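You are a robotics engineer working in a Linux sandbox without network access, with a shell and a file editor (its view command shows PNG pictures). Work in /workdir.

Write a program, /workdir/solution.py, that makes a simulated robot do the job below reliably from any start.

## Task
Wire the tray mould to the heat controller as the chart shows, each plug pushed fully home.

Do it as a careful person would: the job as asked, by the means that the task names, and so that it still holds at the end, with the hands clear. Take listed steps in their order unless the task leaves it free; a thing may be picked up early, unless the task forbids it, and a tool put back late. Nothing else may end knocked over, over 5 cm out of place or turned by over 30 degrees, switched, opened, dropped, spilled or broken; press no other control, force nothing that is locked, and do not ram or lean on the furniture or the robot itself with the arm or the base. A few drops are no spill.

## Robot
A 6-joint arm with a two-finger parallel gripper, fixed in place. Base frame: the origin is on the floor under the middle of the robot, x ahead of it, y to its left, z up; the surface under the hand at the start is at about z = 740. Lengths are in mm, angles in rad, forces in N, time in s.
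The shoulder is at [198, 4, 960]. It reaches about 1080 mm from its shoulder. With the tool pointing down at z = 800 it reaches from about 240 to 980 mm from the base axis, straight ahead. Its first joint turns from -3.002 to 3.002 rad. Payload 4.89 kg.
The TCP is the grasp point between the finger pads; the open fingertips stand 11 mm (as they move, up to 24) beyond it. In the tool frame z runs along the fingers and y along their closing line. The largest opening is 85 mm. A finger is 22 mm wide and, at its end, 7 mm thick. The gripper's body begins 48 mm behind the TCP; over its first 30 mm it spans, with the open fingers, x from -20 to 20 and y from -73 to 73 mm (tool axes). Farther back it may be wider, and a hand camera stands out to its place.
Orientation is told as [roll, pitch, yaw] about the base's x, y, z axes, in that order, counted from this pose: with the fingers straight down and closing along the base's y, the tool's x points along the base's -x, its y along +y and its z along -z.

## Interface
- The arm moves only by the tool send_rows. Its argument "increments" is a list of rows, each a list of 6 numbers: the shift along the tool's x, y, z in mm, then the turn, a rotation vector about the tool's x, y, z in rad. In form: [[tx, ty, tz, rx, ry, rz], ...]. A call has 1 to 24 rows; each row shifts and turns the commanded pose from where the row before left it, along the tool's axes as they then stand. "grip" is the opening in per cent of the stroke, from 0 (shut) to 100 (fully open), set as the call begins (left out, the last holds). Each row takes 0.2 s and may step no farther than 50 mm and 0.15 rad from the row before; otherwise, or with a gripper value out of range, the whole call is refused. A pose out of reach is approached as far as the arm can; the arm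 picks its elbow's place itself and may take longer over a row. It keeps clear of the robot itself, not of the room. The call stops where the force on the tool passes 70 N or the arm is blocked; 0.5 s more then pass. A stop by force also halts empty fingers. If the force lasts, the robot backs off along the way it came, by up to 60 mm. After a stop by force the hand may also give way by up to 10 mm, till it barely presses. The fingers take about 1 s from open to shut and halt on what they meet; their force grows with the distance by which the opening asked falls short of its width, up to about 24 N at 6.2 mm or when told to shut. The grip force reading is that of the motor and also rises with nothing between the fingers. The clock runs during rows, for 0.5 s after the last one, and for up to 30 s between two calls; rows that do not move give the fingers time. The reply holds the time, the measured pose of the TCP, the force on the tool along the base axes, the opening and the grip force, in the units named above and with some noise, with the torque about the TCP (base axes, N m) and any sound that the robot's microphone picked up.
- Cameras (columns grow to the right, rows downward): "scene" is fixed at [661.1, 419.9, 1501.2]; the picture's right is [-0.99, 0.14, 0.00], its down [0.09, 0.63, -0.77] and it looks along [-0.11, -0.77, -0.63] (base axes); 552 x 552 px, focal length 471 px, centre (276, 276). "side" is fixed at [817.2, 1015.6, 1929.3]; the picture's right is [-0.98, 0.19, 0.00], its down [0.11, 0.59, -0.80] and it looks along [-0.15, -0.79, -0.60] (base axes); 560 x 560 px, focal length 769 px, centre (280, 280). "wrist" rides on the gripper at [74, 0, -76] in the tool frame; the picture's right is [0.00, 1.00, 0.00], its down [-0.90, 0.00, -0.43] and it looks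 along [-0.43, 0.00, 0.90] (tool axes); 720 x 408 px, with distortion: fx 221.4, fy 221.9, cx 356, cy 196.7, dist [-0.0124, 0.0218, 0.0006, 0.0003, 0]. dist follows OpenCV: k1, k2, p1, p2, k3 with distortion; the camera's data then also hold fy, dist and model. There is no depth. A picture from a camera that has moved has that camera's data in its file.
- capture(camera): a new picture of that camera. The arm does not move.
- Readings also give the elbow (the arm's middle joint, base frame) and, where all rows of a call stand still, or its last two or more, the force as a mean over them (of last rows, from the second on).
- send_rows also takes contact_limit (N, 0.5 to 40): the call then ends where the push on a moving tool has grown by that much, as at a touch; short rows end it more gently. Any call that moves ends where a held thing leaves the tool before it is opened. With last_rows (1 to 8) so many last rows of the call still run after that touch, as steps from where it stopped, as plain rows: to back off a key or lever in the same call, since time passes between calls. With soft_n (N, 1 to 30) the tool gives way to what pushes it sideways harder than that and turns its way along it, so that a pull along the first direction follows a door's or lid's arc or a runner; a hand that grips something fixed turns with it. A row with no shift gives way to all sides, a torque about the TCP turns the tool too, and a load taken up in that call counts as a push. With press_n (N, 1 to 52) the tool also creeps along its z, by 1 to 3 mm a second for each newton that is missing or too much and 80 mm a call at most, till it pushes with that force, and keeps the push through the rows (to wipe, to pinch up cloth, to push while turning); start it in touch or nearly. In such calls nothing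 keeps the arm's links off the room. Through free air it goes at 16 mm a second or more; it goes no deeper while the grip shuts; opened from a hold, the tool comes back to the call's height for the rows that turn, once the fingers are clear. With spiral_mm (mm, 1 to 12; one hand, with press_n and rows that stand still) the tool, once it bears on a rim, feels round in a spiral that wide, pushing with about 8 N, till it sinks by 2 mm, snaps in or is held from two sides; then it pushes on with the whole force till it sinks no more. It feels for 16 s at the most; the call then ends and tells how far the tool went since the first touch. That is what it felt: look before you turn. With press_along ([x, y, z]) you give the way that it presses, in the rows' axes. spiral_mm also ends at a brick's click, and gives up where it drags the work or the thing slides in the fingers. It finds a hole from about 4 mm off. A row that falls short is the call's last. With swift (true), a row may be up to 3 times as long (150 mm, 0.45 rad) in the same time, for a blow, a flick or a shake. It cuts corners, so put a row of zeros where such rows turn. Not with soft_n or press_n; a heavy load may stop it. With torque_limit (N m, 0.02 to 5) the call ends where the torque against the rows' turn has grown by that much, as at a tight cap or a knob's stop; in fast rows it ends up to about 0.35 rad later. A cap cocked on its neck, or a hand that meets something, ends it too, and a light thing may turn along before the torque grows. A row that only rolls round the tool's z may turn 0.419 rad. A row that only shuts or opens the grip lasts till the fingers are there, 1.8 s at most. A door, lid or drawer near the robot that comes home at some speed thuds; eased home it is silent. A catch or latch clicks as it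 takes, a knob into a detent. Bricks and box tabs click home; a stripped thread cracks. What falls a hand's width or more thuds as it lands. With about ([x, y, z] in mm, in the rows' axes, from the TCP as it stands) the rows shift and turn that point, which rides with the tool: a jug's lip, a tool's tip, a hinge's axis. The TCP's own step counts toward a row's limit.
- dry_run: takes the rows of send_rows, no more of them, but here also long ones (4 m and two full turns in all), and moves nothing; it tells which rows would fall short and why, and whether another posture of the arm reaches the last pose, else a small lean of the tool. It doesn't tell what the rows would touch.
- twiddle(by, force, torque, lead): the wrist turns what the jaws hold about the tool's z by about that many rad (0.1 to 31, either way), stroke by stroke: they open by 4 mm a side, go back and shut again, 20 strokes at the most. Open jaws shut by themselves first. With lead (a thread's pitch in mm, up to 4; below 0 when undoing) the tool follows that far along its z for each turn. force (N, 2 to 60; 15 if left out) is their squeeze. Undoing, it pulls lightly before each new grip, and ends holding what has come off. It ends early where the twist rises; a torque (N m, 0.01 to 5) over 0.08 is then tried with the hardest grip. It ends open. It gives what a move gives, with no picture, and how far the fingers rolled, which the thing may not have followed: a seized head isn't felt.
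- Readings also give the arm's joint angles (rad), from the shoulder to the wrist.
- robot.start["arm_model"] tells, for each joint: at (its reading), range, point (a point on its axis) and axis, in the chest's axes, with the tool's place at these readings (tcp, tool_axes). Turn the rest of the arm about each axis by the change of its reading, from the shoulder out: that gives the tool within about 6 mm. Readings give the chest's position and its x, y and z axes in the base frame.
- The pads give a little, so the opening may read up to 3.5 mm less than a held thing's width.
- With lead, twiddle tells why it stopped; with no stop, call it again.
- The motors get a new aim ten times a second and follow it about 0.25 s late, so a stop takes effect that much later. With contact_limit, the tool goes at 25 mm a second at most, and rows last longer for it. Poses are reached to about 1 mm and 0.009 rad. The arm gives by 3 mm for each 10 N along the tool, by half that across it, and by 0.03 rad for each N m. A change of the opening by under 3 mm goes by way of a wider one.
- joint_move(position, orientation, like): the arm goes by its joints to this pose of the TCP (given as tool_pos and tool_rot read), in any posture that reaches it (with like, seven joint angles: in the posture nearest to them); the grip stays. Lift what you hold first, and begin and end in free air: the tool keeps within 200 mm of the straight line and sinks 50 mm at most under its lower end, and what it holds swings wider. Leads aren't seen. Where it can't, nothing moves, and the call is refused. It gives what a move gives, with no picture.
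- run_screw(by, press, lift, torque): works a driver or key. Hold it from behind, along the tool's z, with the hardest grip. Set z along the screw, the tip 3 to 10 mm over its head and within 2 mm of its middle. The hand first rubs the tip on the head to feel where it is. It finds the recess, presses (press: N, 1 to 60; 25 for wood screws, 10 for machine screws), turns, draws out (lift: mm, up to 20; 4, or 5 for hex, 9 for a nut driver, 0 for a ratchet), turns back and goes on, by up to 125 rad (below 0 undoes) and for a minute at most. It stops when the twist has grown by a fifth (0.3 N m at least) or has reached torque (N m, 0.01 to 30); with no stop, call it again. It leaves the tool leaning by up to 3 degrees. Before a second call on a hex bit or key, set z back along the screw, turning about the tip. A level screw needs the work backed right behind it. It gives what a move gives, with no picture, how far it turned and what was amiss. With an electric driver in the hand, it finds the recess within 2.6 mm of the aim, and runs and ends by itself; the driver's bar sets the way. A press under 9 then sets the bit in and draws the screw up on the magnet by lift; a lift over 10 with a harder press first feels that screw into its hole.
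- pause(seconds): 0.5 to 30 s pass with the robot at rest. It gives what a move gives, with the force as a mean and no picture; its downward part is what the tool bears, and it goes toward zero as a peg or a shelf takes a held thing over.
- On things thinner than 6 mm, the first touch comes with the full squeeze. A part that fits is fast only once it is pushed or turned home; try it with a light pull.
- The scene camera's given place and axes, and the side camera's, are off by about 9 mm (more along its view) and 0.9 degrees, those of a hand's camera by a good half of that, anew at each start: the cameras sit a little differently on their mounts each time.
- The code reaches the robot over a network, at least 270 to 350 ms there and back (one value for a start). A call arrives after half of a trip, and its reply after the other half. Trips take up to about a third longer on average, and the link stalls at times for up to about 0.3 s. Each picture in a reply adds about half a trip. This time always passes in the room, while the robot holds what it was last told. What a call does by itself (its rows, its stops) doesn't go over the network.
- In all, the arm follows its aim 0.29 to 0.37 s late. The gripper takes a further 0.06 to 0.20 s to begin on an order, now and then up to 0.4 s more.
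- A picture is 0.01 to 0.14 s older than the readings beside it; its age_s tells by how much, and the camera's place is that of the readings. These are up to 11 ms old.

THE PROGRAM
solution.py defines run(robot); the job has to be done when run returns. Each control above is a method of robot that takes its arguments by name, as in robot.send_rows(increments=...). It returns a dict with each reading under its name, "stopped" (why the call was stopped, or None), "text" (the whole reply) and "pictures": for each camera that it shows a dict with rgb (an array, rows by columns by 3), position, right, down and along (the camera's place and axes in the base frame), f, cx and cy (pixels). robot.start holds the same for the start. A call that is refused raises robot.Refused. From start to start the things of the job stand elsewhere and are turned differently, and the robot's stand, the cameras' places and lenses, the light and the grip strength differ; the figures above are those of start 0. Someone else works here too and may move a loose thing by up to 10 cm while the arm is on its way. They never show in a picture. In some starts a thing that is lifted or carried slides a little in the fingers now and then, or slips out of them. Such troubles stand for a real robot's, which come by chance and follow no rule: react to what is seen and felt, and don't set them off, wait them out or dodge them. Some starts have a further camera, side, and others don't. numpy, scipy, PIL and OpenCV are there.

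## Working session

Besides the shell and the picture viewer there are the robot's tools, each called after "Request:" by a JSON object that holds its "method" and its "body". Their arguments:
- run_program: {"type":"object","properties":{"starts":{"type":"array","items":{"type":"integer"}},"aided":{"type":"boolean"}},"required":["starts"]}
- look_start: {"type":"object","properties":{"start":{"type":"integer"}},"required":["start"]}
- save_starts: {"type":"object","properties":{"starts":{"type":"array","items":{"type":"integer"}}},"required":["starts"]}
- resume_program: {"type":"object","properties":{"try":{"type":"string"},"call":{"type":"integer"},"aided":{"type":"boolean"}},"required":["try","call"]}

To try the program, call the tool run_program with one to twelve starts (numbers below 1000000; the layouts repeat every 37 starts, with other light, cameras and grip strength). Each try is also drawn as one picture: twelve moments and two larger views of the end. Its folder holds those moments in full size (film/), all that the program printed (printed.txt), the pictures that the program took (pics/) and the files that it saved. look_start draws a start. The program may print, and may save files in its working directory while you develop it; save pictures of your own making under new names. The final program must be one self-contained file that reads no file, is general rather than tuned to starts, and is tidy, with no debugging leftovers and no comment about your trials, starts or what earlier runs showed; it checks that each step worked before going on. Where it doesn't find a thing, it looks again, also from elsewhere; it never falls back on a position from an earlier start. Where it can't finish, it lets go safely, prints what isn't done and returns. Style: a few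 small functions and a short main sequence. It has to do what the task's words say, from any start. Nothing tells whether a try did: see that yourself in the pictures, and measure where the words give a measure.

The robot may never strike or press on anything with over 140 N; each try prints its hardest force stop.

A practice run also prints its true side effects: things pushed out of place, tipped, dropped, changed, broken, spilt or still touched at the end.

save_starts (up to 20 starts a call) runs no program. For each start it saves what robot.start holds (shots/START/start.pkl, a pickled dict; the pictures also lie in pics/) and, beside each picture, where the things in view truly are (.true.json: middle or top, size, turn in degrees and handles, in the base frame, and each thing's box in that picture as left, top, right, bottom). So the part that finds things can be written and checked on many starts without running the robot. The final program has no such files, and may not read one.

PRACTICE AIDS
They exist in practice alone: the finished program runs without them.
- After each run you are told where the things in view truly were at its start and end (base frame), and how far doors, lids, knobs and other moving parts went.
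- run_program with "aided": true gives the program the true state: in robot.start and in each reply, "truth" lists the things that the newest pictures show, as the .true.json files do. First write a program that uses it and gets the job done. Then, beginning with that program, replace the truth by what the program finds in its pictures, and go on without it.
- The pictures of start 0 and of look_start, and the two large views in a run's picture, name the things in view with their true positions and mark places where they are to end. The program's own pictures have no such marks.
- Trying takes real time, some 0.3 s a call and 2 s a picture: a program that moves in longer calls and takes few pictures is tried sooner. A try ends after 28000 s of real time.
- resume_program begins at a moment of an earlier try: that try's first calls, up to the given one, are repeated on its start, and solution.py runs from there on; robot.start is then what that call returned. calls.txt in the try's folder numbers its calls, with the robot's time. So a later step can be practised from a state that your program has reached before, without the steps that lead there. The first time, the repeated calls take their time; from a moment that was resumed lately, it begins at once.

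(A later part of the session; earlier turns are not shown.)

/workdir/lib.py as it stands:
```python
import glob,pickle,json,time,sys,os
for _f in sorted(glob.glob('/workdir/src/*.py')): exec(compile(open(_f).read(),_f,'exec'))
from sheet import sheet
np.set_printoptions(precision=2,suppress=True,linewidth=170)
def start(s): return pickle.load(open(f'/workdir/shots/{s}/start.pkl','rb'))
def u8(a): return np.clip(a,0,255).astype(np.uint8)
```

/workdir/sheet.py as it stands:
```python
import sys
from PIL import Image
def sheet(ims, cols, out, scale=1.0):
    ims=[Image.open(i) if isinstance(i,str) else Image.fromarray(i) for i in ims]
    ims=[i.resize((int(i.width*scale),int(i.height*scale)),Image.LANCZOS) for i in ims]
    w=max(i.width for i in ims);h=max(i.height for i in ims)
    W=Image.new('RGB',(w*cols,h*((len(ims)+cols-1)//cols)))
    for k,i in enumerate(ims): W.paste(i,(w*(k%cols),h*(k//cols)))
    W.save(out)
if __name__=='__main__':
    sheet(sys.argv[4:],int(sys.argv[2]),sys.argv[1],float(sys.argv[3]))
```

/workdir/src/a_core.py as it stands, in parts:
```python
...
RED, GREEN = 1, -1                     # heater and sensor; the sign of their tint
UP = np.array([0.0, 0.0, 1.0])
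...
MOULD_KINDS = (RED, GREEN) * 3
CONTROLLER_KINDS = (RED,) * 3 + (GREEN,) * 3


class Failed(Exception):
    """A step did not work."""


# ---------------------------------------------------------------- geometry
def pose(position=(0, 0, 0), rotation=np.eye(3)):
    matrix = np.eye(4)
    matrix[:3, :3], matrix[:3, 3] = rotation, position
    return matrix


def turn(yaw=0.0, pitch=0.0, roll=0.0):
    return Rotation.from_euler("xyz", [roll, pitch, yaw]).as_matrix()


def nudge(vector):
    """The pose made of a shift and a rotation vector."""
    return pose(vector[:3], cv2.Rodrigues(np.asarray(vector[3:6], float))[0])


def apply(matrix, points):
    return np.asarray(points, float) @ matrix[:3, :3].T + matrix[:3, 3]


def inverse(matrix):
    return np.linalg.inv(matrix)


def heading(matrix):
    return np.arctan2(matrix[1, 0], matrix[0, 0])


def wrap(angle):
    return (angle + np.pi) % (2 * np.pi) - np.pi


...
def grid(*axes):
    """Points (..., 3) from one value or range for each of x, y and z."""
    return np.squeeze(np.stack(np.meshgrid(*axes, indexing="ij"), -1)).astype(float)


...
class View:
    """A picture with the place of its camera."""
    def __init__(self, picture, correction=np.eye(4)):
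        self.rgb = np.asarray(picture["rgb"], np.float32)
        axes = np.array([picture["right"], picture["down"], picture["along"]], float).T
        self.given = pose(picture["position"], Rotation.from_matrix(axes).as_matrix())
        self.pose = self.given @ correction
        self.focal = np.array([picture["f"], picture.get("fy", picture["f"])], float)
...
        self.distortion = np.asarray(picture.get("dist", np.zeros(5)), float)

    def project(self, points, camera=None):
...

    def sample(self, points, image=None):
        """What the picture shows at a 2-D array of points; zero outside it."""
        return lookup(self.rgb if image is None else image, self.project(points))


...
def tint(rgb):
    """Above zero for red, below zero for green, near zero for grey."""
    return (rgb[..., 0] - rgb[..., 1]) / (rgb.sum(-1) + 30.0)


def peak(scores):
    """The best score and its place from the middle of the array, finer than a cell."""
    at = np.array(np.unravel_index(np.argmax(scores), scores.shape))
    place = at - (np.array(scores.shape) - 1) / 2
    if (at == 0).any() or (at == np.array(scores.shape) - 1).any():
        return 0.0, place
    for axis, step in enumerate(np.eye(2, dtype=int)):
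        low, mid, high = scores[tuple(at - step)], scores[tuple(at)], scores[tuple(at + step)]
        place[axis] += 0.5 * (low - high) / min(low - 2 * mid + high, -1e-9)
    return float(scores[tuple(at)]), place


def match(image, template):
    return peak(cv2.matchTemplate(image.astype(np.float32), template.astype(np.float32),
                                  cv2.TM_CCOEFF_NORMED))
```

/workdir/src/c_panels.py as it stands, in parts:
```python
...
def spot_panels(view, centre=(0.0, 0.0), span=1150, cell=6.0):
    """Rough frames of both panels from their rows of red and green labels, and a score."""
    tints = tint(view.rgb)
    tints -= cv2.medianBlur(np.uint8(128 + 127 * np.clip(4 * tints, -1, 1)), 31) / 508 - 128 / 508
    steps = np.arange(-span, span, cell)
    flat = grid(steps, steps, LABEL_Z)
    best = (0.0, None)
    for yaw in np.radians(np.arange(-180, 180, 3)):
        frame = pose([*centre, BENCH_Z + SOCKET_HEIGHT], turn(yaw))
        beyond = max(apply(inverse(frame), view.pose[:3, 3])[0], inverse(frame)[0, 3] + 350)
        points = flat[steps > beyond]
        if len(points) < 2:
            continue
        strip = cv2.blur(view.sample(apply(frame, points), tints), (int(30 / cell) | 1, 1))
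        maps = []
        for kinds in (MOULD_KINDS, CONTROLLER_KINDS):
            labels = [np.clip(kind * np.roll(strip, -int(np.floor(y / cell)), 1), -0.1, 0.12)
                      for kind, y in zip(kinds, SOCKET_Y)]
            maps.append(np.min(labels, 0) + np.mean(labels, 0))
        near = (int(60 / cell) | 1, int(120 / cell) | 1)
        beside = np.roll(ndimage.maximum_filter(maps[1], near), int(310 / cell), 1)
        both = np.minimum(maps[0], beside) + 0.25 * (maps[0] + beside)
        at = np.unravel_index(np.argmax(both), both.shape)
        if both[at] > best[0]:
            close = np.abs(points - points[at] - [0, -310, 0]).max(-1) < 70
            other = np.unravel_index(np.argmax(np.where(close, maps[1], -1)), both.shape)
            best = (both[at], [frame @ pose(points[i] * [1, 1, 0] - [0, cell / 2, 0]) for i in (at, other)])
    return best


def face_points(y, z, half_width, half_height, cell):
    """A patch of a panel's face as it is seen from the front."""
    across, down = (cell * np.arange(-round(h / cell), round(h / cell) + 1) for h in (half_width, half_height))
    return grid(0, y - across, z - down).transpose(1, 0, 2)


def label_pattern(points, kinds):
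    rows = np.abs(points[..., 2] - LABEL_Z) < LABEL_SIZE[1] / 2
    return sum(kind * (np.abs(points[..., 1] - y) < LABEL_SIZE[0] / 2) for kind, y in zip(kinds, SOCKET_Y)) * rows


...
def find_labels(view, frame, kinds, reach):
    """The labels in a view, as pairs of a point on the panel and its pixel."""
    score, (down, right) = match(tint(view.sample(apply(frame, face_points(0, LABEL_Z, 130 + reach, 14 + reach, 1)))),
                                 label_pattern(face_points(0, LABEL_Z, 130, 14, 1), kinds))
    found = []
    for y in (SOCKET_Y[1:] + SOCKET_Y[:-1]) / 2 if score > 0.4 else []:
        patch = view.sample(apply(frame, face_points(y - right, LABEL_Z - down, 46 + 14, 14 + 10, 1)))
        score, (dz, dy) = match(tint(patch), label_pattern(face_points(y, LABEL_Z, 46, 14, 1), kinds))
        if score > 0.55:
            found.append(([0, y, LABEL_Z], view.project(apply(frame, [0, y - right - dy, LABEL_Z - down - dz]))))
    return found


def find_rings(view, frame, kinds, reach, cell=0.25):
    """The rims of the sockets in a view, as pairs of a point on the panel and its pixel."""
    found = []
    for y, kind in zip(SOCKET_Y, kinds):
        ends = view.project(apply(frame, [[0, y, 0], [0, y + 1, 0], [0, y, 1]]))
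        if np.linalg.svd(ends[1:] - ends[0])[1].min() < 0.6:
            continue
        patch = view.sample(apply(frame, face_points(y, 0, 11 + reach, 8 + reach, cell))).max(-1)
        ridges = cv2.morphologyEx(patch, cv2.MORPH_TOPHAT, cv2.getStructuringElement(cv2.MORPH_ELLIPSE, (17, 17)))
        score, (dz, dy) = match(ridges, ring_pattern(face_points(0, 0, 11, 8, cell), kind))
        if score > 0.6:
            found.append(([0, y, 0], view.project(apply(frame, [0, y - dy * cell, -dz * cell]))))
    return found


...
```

View /workdir/v/a.png

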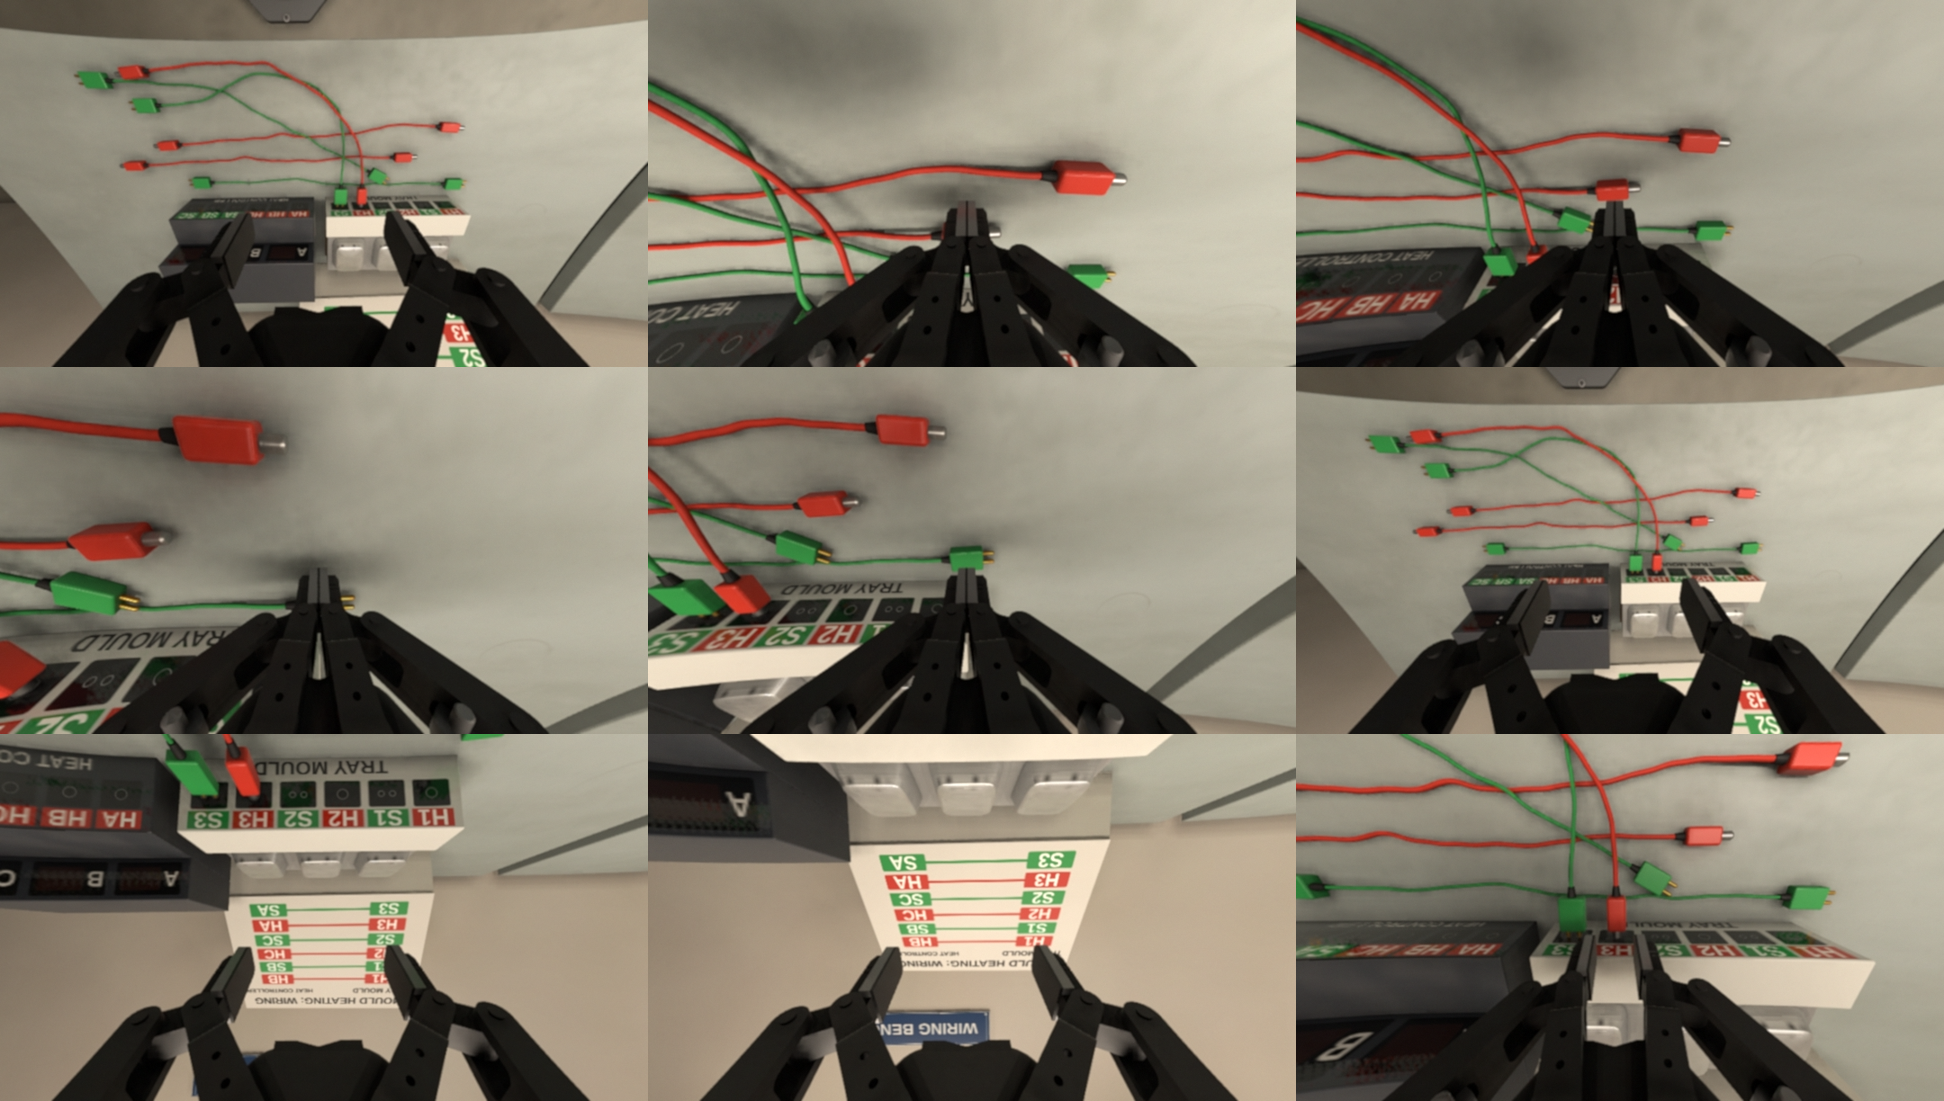

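```bash
cd /workdir; python3 - <<'EOF'
s=open('src/a_core.py').read()
s=s.replace('''        self.rgb = np.asarray(picture["rgb"], np.float32)
''','''        self.rgb = np.asarray(picture["rgb"], np.float32)
        self.light = self.rgb.sum(-1)
        bright = self.rgb[self.light >= np.median(self.light)] + 1
        self.rgb /= np.median(bright / bright.mean(1, keepdims=True), 0)
        # Above zero for red, below zero for green, near zero for grey, brown and brass.
        self.chroma = self.rgb @ np.float32([1, -1.5, 0.5])
        self.tint = self.chroma / (self.light + 0.5 * np.median(bright))
''').replace('np.asarray(picture["rgb"]','np.array(picture["rgb"]')
a=s.index('    def sample(');b=s.index('def peak(')
s=s[:a]+'''    def sample(self, image, points):
        """What an image of this view shows at an array of points; zero outside it."""
        pixels = self.project(points).astype(np.float32)
        return cv2.remap(image, pixels.reshape(len(pixels), -1, 2), None,
                         cv2.INTER_LINEAR).reshape(pixels.shape[:-1] + image.shape[2:])

    def colour(self, kind):
        """From 0 to 1, how surely each pixel has the colour of that kind of lead."""
        return np.clip((kind * self.tint - 0.04) / 0.08, 0, 1)


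'''+s[b:]
s=s.replace('''CONTROLLER_KINDS = (RED,) * 3 + (GREEN,) * 3
''','''CONTROLLER_KINDS = (RED,) * 3 + (GREEN,) * 3

# A plug. Its frame: x along the pins, z up, origin amid the body.
PLUG_HALF = {RED: np.array([17.0, 9.0, 9.0]), GREEN: np.array([17.0, 12.5, 6.5])}
PLUG_ROUNDING, PIN_TIP, BOOT_END = 2.0, 30.0, -27.0
LEAD_LENGTH, LEAD_RADIUS = 500.0, 2.2
''')
open('src/a_core.py','w').write(s)
s=open('src/c_panels.py').read()
s=s.replace('''    tints = tint(view.rgb)
    tints -= cv2.medianBlur(np.uint8(128 + 127 * np.clip(4 * tints, -1, 1)), 31) / 508 - 128 / 508
''','')
s=s.replace('view.sample(apply(frame, points), tints)','view.sample(view.tint, apply(frame, points))')
s=s.replace('''    score, (down, right) = match(tint(view.sample(apply(frame, face_points(0, LABEL_Z, 130 + reach, 14 + reach, 1)))),
                                 label_pattern(face_points(0, LABEL_Z, 130, 14, 1), kinds))
''','''    strip = view.sample(view.chroma, apply(frame, face_points(0, LABEL_Z, 136 + reach, 14 + reach, 1)))
    score, (down, right) = match(strip, label_pattern(face_points(0, LABEL_Z, 136, 14, 1), kinds))
''')
s=s.replace('patch = view.sample(apply(frame, face_points(y - right','patch = view.sample(view.chroma, apply(frame, face_points(y - right').replace('match(tint(patch)','match(patch')
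s=s.replace('view.sample(apply(frame, face_points(y, 0','view.sample(view.rgb, apply(frame, face_points(y, 0')
open('src/c_panels.py','w').write(s)
EOF
cat > src/d_chart.py <<'EOF'
# ---------------------------------------------------------------- the chart

def chart_boxes(view, kind):
    """Corners of the boxes of one colour, clockwise from the top left as a reader sees them."""
    mask = np.uint8(kind * view.tint > 0.07)
    mask = cv2.morphologyEx(mask, cv2.MORPH_CLOSE, np.ones((3, 3), np.uint8))
    mask = cv2.morphologyEx(np.uint8(ndimage.binary_fill_holes(mask)), cv2.MORPH_OPEN, np.ones((5, 5), np.uint8))
    upright = -np.sign(view.pose[2, 1])
    boxes = []
    for contour in cv2.findContours(mask, cv2.RETR_EXTERNAL, cv2.CHAIN_APPROX_NONE)[0]:
        hull, area = cv2.convexHull(contour), cv2.contourArea(contour)
        if area < 120 or len(hull) < 4:
            continue
        corners = cv2.approxPolyN(np.float32(hull), 4).reshape(-1, 2)
        if len(corners) == 4 and area > 0.8 * cv2.contourArea(corners):
            corners = corners if cv2.contourArea(corners, True) > 0 else corners[::-1]
            sides = np.roll(corners, -1, 0) - corners
            boxes.append(np.roll(corners, -np.argmax(upright * sides[:, 0]), 0))
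    return boxes


def chart_links(view, kind):
    """The lettering of each two boxes that a line of this colour joins, left then right."""
    lines = cv2.dilate(kind * view.tint, np.ones((3, 3), np.uint8))
    flat = np.float32([[12, 12], [108, 12], [108, 54], [12, 54]])
    links = []
    for left, right in itertools.permutations(chart_boxes(view, kind), 2):
        start, end, width = left[1:3].mean(0), right[[0, 3]].mean(0), left[1] - left[0]
        line = ndimage.map_coordinates(lines, np.linspace(start, end, 40).T[::-1], order=1)
        if (end - start) @ width > width @ width and np.mean(line > 0.04) > 0.9:
            links.append([cv2.warpPerspective(view.rgb[..., 2], cv2.getPerspectiveTransform(box, flat), (120, 66))
                          for box in (left, right)])
    return links


def likeness(box, label):
    """How well a socket's label matches the lettering in a box of the chart."""
    label = cv2.GaussianBlur(label, (0, 0), 1.2)
    return max(cv2.matchTemplate(box, cv2.resize(label, None, fx=wide, fy=high), cv2.TM_CCOEFF_NORMED).max()
               for wide in np.arange(0.8, 1.45, 0.05) for high in np.arange(0.9, 1.45, 0.075))


def read_chart(view, labels):
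    """For each socket of the mould the controller's socket, or None if the chart isn't legible."""
    wiring = {}
    for kind in (RED, GREEN):
        links, ends = chart_links(view, kind), []
        if len(links) != MOULD_KINDS.count(kind):
            return None
        for side, kinds in enumerate((MOULD_KINDS, CONTROLLER_KINDS)):
            sockets = np.flatnonzero(np.array(kinds) == kind)
            scores = np.array([[likeness(link[side], labels[side][i]) for i in sockets] for link in links])
            best, margin = assign(-scores)
            note('chart', kind, side, scores[np.arange(3), best], margin) #DBG
            if margin < 0.08 or scores[np.arange(len(best)), best].min() < 0.6:
                return None
            ends.append(sockets[best].tolist())
        wiring.update(zip(*ends))
    return wiring


def assign(costs):
    """The cheapest choice of a different column for each row, and its lead over the next best."""
    rows, columns = costs.shape
    ranked = sorted((costs[range(rows), choice].sum(), choice) for choice in itertools.permutations(range(columns), rows))
    return list(ranked[0][1]), ranked[1][0] - ranked[0][0] if len(ranked) > 1 else np.inf


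def socket_labels(view, frame):
    return [view.sample(view.rgb, apply(frame, face_points(y, LABEL_Z, 17, 8.5, 0.5)))[..., 2] for y in SOCKET_Y]


EOF
cat > src/e_plugs.py <<'EOF'
# ---------------------------------------------------------------- plugs and leads

@dataclass(eq=False)
class Plug:
    kind: int
    frame: np.ndarray
    half: np.ndarray                   # half of its length, width and height as it lies
    score: float = 0.0


BOX_EDGES = np.array([c for c in itertools.product((-1.0, 0.0, 1.0), repeat=3) if c.count(0) == 1])


def outline(half, eye, count):
    """Points on the outline of a plug's body seen from the eye, and their outward normals."""
    inner = half - PLUG_ROUNDING
    middles, axes = BOX_EDGES * inner, BOX_EDGES == 0
    normals = np.cross(axes, middles - eye)
    normals *= (np.sign((normals * middles).sum(1)) / np.linalg.norm(normals, axis=1))[:, None]
    seen = (normals * middles >= 0).all(1)
    points = middles + PLUG_ROUNDING * normals + np.linspace(-0.9, 0.9, count)[:, None, None] * axes * inner
    points, normals = points[:, seen].reshape(-1, 3), np.tile(normals[seen], (count, 1))
    beside_boot = (normals[:, 0] > -0.2) | (np.abs(points[:, 1]) > 5)
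    return points[beside_boot], normals[beside_boot]


def fit_plug(view, plug, spread, reaches=(5, 3, 2)):
    """Fits the plug's outline to its edges in the view, each of its six freedoms within about spread.

    The score of the result is the share of the outline that was found."""
    change, spread = np.zeros(6), np.asarray(spread, float)
    for reach in reaches:
        frame = plug.frame @ nudge(change)
        eye = apply(inverse(frame), view.pose[:3, 3])
        pixel = np.linalg.norm(eye) / view.focal[0]
        points, normals = outline(plug.half, eye, 9)
        offsets = np.linspace(-1, 1, 41) * (reach + 2 * pixel)
        lines = apply(frame, points[:, None] + offsets[:, None] * normals[:, None])
        chroma = np.maximum(plug.kind * view.sample(view.chroma, lines), 0)
        width = pixel / (offsets[1] - offsets[0])
        fall = -ndimage.gaussian_filter1d(chroma, 0.6 * width, order=1, mode="nearest")
        beyond = ndimage.shift(chroma, (0, -2 * width), order=1, mode="nearest")
        strongest = np.argmax(fall * (beyond < 0.6 * chroma), 1)
        weights = np.maximum(fall, 0) ** 2 * (np.abs(offsets - offsets[strongest, None]) < 1.5 * pixel)
        found = (weights @ offsets) / (weights.sum(1) + 1e-9)
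        clear = (fall[np.arange(len(fall)), strongest] * width > 2.5) & (strongest > 0) & (strongest < 40)
        jacobian = np.c_[normals, np.cross(points, normals)]
        step, noise = np.zeros(6), 0.6 * pixel
        for tolerance in (reach, reach / 2, 2 * noise, 2 * noise):
            trust = clear / (1 + ((found - jacobian @ step) / tolerance) ** 2) ** 2 / noise ** 2
            step = np.linalg.solve(jacobian.T * trust @ jacobian + np.diag(spread ** -2),
                                   jacobian.T @ (trust * found) - change / spread ** 2)
        change += step
    share = np.mean(clear & (np.abs(found - jacobian @ step) < 0.4 + pixel))
    return Plug(plug.kind, plug.frame @ nudge(change), plug.half, share)


def plug_scores(view, colour, half, frame, shifts):
    """How much the view looks like a plug at this frame, for each shift of it."""
    points, normals = outline(half, apply(inverse(frame), view.pose[:3, 3]), 4)
    parts = [np.r_[points - 2 * normals, grid([-9, 0, 9], 0, half[2])], points + 2.5 * normals,
             grid([-24.5, -22], 0, 2), grid([-31, -35], 0, 0), grid([24, 28], [-3, 3], 2),
             grid([-45, -22, 0, 22, 45], [-28, 28], -half[2])]
    places = apply(frame, np.concatenate(parts)) + shifts[:, None]
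    cuts = np.cumsum([len(part) for part in parts])[:-1]
    body, around, boot, lead, pins, _ = (part.mean(1) for part in np.split(view.sample(colour, places), cuts, 1))
    light = np.split(view.sample(view.light, places), cuts, 1)
    dark = np.clip(1.5 - 2 * light[2].mean(1) / (np.percentile(light[5], 75, axis=1) + 1), 0, 1)
    return 1.3 * body - 0.8 * around + 0.3 * dark * (1 - 0.5 * boot) + 0.15 * lead - 0.15 * pins - 0.75


def find_plugs(view, area, depth, width, kinds=(RED, GREEN)):
    """The plugs that lie on the bench within these ranges of x and y of the frame area."""
    guesses = []
    for kind in kinds:
        colour, flat = view.colour(kind), PLUG_HALF[kind]
        places = apply(area, grid(np.arange(*depth, 2.0), np.arange(*width, 2.0), flat[2]))
        blobs, count = ndimage.label(cv2.blur(view.sample(colour, places), (7, 7)) > 0.82)
        for blob in range(1, count + 1):
            middles = places[blobs == blob]
            middles = middles[::len(middles) // 500 + 1]
            shifts = middles - middles.mean(0)
            for half, yaw in itertools.product({tuple(flat), tuple(flat[[0, 2, 1]])}, np.arange(0, 6.28, 0.2)):
                frame = pose(middles.mean(0) + UP * (half[2] - flat[2]), turn(yaw))
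                scores = plug_scores(view, colour, np.array(half), frame, shifts) - 0.05 * (half[2] > half[1])
                guesses += [Plug(kind, pose(shifts[i]) @ frame, np.array(half), scores[i])
                            for i in np.flatnonzero(scores > 0.5)]
    plugs = []
    for guess in sorted(guesses, key=lambda plug: -plug.score):
        core = apply(guess.frame, grid([-0.7, 0, 0.7], [-0.5, 0.5], 0) * guess.half).reshape(-1, 3)
        if not any((np.abs(apply(inverse(plug.frame), core)) < plug.half)[:, :2].all(1).any()
                   for plug in plugs if plug.kind == guess.kind):
            plugs.append(guess)
    return plugs


EOF
echo "note=print" >> lib.py
cat >> lib.py <<'EOF'
def draw(view,plugs,k=2,im=None,txt=True):
    if im is None: im=cv2.resize(u8(view.rgb*150/np.percentile(view.rgb,70)),None,fx=k,fy=k,interpolation=cv2.INTER_CUBIC)
    px=lambda P:(view.project(P)+.5)*k-.5
    for p in plugs:
        pts,_=outline(p.half,apply(inverse(p.frame),view.pose[:3,3]),9)
        for q in px(apply(p.frame,pts)): cv2.circle(im,tuple(np.int32(q.round())),0,(0,0,255),1)
        a,b=np.int32(px(apply(p.frame,[[0,0,0],[30,0,0]])).round());cv2.line(im,tuple(a),tuple(b),(255,255,0),1)
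        if txt: cv2.putText(im,'%.2f'%p.score+('E' if p.half[2]>p.half[1] else ''),tuple(b+[4,4]),0,.4,(0,0,0))
    return im
EOF
cat > t8.py <<'EOF'
from lib import *
fr,cor=pickle.load(open('cal.pkl','rb'))[0]
_,log4=pickle.load(open('runs/004_start0/log.pkl','rb'))
labels=[socket_labels(View(log4[k]['pic'],cor),fr[i]) for i,k in((0,7),(1,15))]
log=pickle.load(open('runs/006_start0/log.pkl','rb'))
for e in log:
    if e['tag']=='chart': print(read_chart(View(e['pic'],cor),labels))
import lib,collections
lib.note=lambda *a:None
c=collections.Counter()
for s in range(37):
    for k in ('scene','side'): c[str((w:=read_chart(View(start(s)['pictures'][k]),labels)) and sorted(w.items()))]+=1
print(c)
ims=[]
B = pose((fr[0][:3, 3] + fr[1][:3, 3]) / 2 - 42 * UP, fr[0][:3, :3])
for e in [e for e in log if e['tag'] in('over','close')][1:4:2]:
    v=View(e['pic'],cor);t=time.time()
    P=find_plugs(v,B,(-400,-5),(-600,600));print(time.time()-t,len(P))
    ims.append(draw(v,P)[:520])
    for p in P:
        q=fit_plug(v,p,[5,5,.3,.01,.01,.3])
        T=[x for x in e['truth'] if 'plug' in x['name']];c=apply(q.frame,[1.2,0,0]);x=min(T,key=lambda x:np.linalg.norm(x['centre']-c))
        if e['tag']=='close':print(round(p.score,2),round(q.score,2),c-x['centre'],round(np.degrees(wrap(heading(q.frame)-np.radians(x['yaw']+90))),1))
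sheet(ims,1,'v/a.png')
EOF
python3 t8.py
```

```text
None
None
Counter({'None': 72, '[(0, 1), (1, 4), (2, 2), (3, 5), (4, 0), (5, 3)]': 2})Traceback (most recent call last):
  File "/workdir/t8.py", line 18, in <module>
    P=find_plugs(v,B,(-400,-5),(-600,600));print(time.time()-t,len(P))
  File "/workdir/src/e_plugs.py", line 85, in find_plugs
    scores = plug_scores(view, colour, np.array(half), frame, shifts) - 0.05 * (half[2] > half[1])
             ~~~~~~~~~~~^^^^^^^^^^^^^^^^^^^^^^^^^^^^^^^^^^^^^^^^^^^^^
  File "/workdir/src/e_plugs.py", line 64, in plug_scores
    places = apply(frame, np.concatenate(parts)) + shifts[:, None]
                          ~~~~~~~~~~~~~~^^^^^^^
ValueError: all the input arrays must have same number of dimensions, but the array at index 0 has 2 dimension(s) and the array at index 4 has 3 dimension(s)
```

View /workdir/v/a.png

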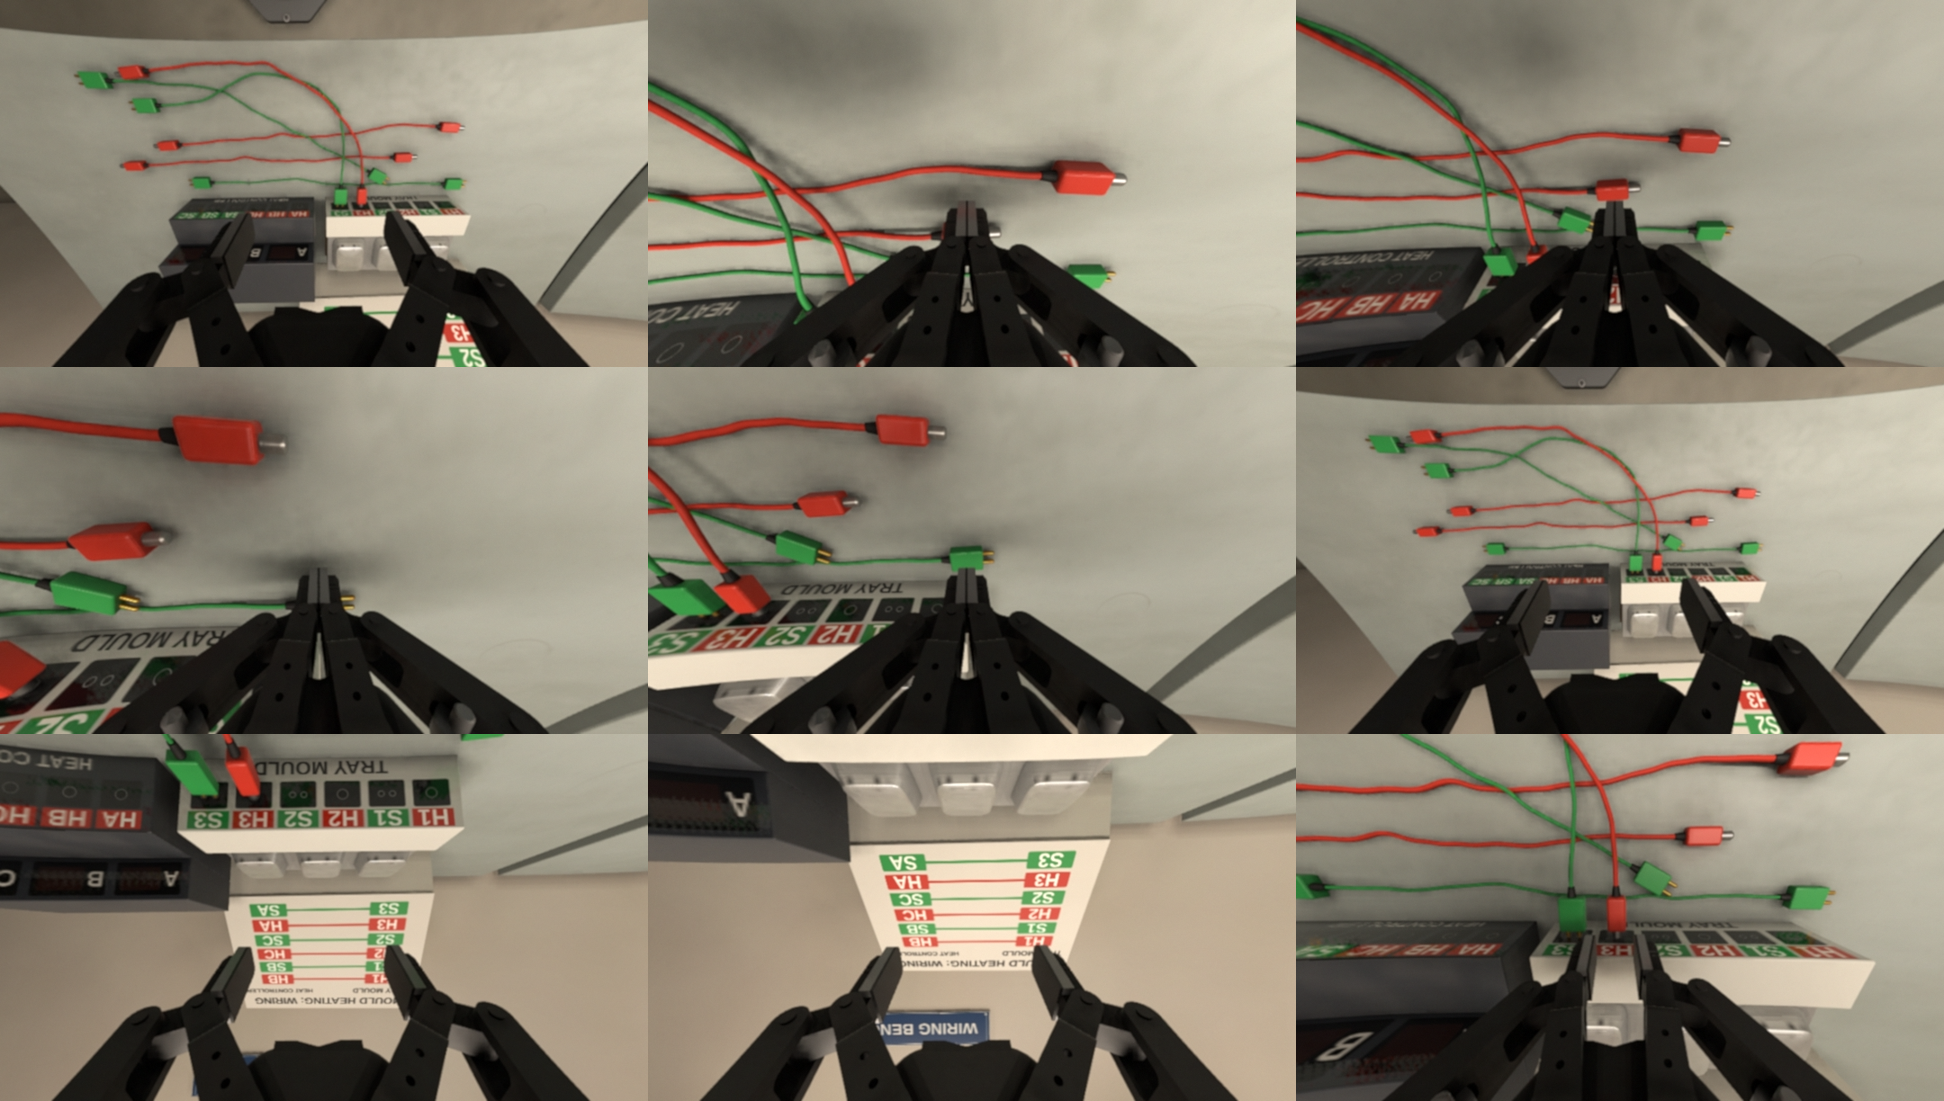

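```bash
cd /workdir && ls && cat src/a_core.py src/b_arm.py
```

```text
base.py
cal.pkl
lib.py
pics
runs
sheet.py
shots
solution.py
src
start0
t1.py
t2.py
t3.py
t4.py
t5.py
t6.py
t7.py
t8.py
v
"""Wires the tray mould to the heat controller as the chart on the bench shows."""
import itertools
from dataclasses import dataclass, field

import cv2
import numpy as np
from scipy import ndimage, sparse
from scipy.optimize import least_squares, linear_sum_assignment
from scipy.sparse.csgraph import dijkstra
from scipy.spatial.transform import Rotation

RED, GREEN = 1, -1                     # heater and sensor; the sign of their tint
UP = np.array([0.0, 0.0, 1.0])
FINGERS_DOWN = np.diag([-1.0, 1.0, -1.0])
BENCH_Z = 740.0                        # a first guess; the cameras refine it

# A socket panel. Its frame: x into the panel, y to the left, z up, origin amid the sockets.
SOCKET_Y = 44.0 * (2.5 - np.arange(6))
SOCKET_HEIGHT, LABEL_Z, LABEL_SIZE = 42.0, 26.0, (40.5, 19.0)
MOULD_KINDS = (RED, GREEN) * 3
CONTROLLER_KINDS = (RED,) * 3 + (GREEN,) * 3

# A plug. Its frame: x along the pins, z up, origin amid the body.
PLUG_HALF = {RED: np.array([17.0, 9.0, 9.0]), GREEN: np.array([17.0, 12.5, 6.5])}
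PLUG_ROUNDING, PIN_TIP, BOOT_END = 2.0, 30.0, -27.0
LEAD_LENGTH, LEAD_RADIUS = 500.0, 2.2


class Failed(Exception):
    """A step did not work."""


# ---------------------------------------------------------------- geometry

def pose(position=(0, 0, 0), rotation=np.eye(3)):
    matrix = np.eye(4)
    matrix[:3, :3], matrix[:3, 3] = rotation, position
    return matrix


def turn(yaw=0.0, pitch=0.0, roll=0.0):
    return Rotation.from_euler("xyz", [roll, pitch, yaw]).as_matrix()


def nudge(vector):
    """The pose made of a shift and a rotation vector."""
    return pose(vector[:3], cv2.Rodrigues(np.asarray(vector[3:6], float))[0])


def apply(matrix, points):
    return np.asarray(points, float) @ matrix[:3, :3].T + matrix[:3, 3]


def inverse(matrix):
    return np.linalg.inv(matrix)


def heading(matrix):
    return np.arctan2(matrix[1, 0], matrix[0, 0])


def wrap(angle):
    return (angle + np.pi) % (2 * np.pi) - np.pi


def hand(position, yaw=0.0, lean=0.0, roll=0.0):
    """A tool pose with the camera behind the fingers, which lean forward by lean."""
    return pose(position, turn(yaw, -lean, roll) @ FINGERS_DOWN)


def grid(*axes):
    """Points (..., 3) from one value or range for each of x, y and z."""
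    return np.squeeze(np.stack(np.meshgrid(*axes, indexing="ij"), -1)).astype(float)


# ---------------------------------------------------------------- pictures

class View:
    """A picture with the place of its camera."""

    def __init__(self, picture, correction=np.eye(4)):
        self.rgb = np.array(picture["rgb"], np.float32)
        self.light = self.rgb.sum(-1)
        bright = self.rgb[self.light >= np.median(self.light)] + 1
        self.rgb /= np.median(bright / bright.mean(1, keepdims=True), 0)
        # Above zero for red, below zero for green, near zero for grey, brown and brass.
        self.chroma = self.rgb @ np.float32([1, -1.5, 0.5])
        self.tint = self.chroma / (self.light + 0.5 * np.median(bright))
        axes = np.array([picture["right"], picture["down"], picture["along"]], float).T
        self.given = pose(picture["position"], Rotation.from_matrix(axes).as_matrix())
        self.pose = self.given @ correction
        self.focal = np.array([picture["f"], picture.get("fy", picture["f"])], float)
        self.centre = np.array([picture["cx"], picture["cy"]], float) - 0.5
        self.distortion = np.asarray(picture.get("dist", np.zeros(5)), float)

    def project(self, points, camera=None):
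        local = apply(inverse(self.pose if camera is None else camera), points)
        x, y = np.moveaxis(np.clip(local[..., :2] / np.maximum(local[..., 2:], 1e-3), -4, 4), -1, 0)
        k1, k2, p1, p2, k3 = self.distortion
        r2 = x * x + y * y
        radial = 1 + r2 * (k1 + r2 * (k2 + r2 * k3))
        bent = (x * radial + 2 * p1 * x * y + p2 * (r2 + 2 * x * x),
                y * radial + 2 * p2 * x * y + p1 * (r2 + 2 * y * y))
        return np.stack(bent, -1) * self.focal + self.centre

    def sample(self, image, points):
        """What an image of this view shows at an array of points; zero outside it."""
        pixels = self.project(points).astype(np.float32)
        return cv2.remap(image, pixels.reshape(len(pixels), -1, 2), None,
                         cv2.INTER_LINEAR).reshape(pixels.shape[:-1] + image.shape[2:])

    def colour(self, kind):
        """From 0 to 1, how surely each pixel has the colour of that kind of lead."""
        return np.clip((kind * self.tint - 0.04) / 0.08, 0, 1)


def peak(scores):
    """The best score and its place from the middle of the array, finer than a cell."""
    at = np.array(np.unravel_index(np.argmax(scores), scores.shape))
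    place = at - (np.array(scores.shape) - 1) / 2
    if (at == 0).any() or (at == np.array(scores.shape) - 1).any():
        return 0.0, place
    for axis, step in enumerate(np.eye(2, dtype=int)):
        low, mid, high = scores[tuple(at - step)], scores[tuple(at)], scores[tuple(at + step)]
        place[axis] += 0.5 * (low - high) / min(low - 2 * mid + high, -1e-9)
    return float(scores[tuple(at)]), place


def match(image, template):
    return peak(cv2.matchTemplate(image.astype(np.float32), template.astype(np.float32),
                                  cv2.TM_CCOEFF_NORMED))


# ---------------------------------------------------------------- the arm

class Arm:
    """Moves the tool between poses given in the base frame."""

    def __init__(self, robot):
        self.robot, self.reading = robot, robot.start
        self.model = robot.start["arm_model"]
        self.chest = pose(robot.start["chest position"], np.array(robot.start["chest axes"]).T)
        self.aim = self.pose
        self.correction = np.eye(4)    # from the hand camera's given place to its true one

    @property
    def pose(self):
        roll, pitch, yaw = self.reading["tool_rot"]
        return pose(self.reading["tool_pos"], turn(yaw, pitch, roll) @ FINGERS_DOWN)

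    def send(self, rows, opening=None, **options):
        if opening is not None:
            options["grip"] = float(np.clip(opening / 0.85, 0, 100))
        self.reading = self.robot.send_rows(increments=np.array(rows, float).tolist(), **options)
        for row in rows:
            self.aim = self.aim @ nudge(row)
        if self.reading["stopped"] or "press_n" in options or "soft_n" in options:
            self.aim = self.pose
        return not self.reading["stopped"]

    def move(self, *targets, step=45.0, rest=0, **options):
        """Goes through the poses on straight lines; false if the move was stopped."""
        rows, here = [], self.aim
        for target in targets:
            shift = target[:3, 3] - here[:3, 3]
            twist = Rotation.from_matrix(here[:3, :3].T @ target[:3, :3]).as_rotvec()
            count = int(max(np.linalg.norm(shift) / step, np.linalg.norm(twist) / 0.13)) + 1
            for _ in range(count):
                rows.append(np.r_[here[:3, :3].T @ shift, twist] / count)
                here = here @ nudge(rows[-1])
        rows += [np.zeros(6)] * rest
        return all(self.send(rows[i:i + 24], **options) for i in range(0, len(rows), 24))

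    def look(self, camera="wrist"):
        picture = self.robot.capture(camera=camera)["pictures"][camera]
        return View(picture, self.correction if camera == "wrist" else np.eye(4))

    def joints_for(self, target):
        """Joint angles for a tool pose in the present posture, or None if it is out of reach."""
        model, goal = self.model, inverse(self.chest) @ target
        low, high = np.array(model["range"]).T
        angles = np.array(self.reading["joint angles"], float)
        for _ in range(60):
            chain, joints = np.eye(4), []
            for point, axis, change in zip(model["point"], model["axis"], angles - model["at"]):
                joints.append((apply(chain, point), chain[:3, :3] @ axis))
                chain = chain @ nudge(np.r_[point, np.multiply(axis, change)]) @ pose(np.negative(point))
            tool = chain @ pose(model["tcp"], np.array(model["tool_axes"]).T)
            error = np.r_[(goal[:3, 3] - tool[:3, 3]) / 400,
                          Rotation.from_matrix(goal[:3, :3] @ tool[:3, :3].T).as_rotvec()]
            if np.linalg.norm(error) < 2e-3:
                return angles
            jacobian = np.array([np.r_[np.cross(axis, tool[:3, 3] - point) / 400, axis]
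                                 for point, axis in joints])
            change = np.linalg.solve(jacobian @ jacobian.T + 1e-3 * np.eye(len(angles)), jacobian @ error)
            angles = np.clip(angles + change * min(1, 0.35 / np.abs(change).max()), low, high)
        return None
```

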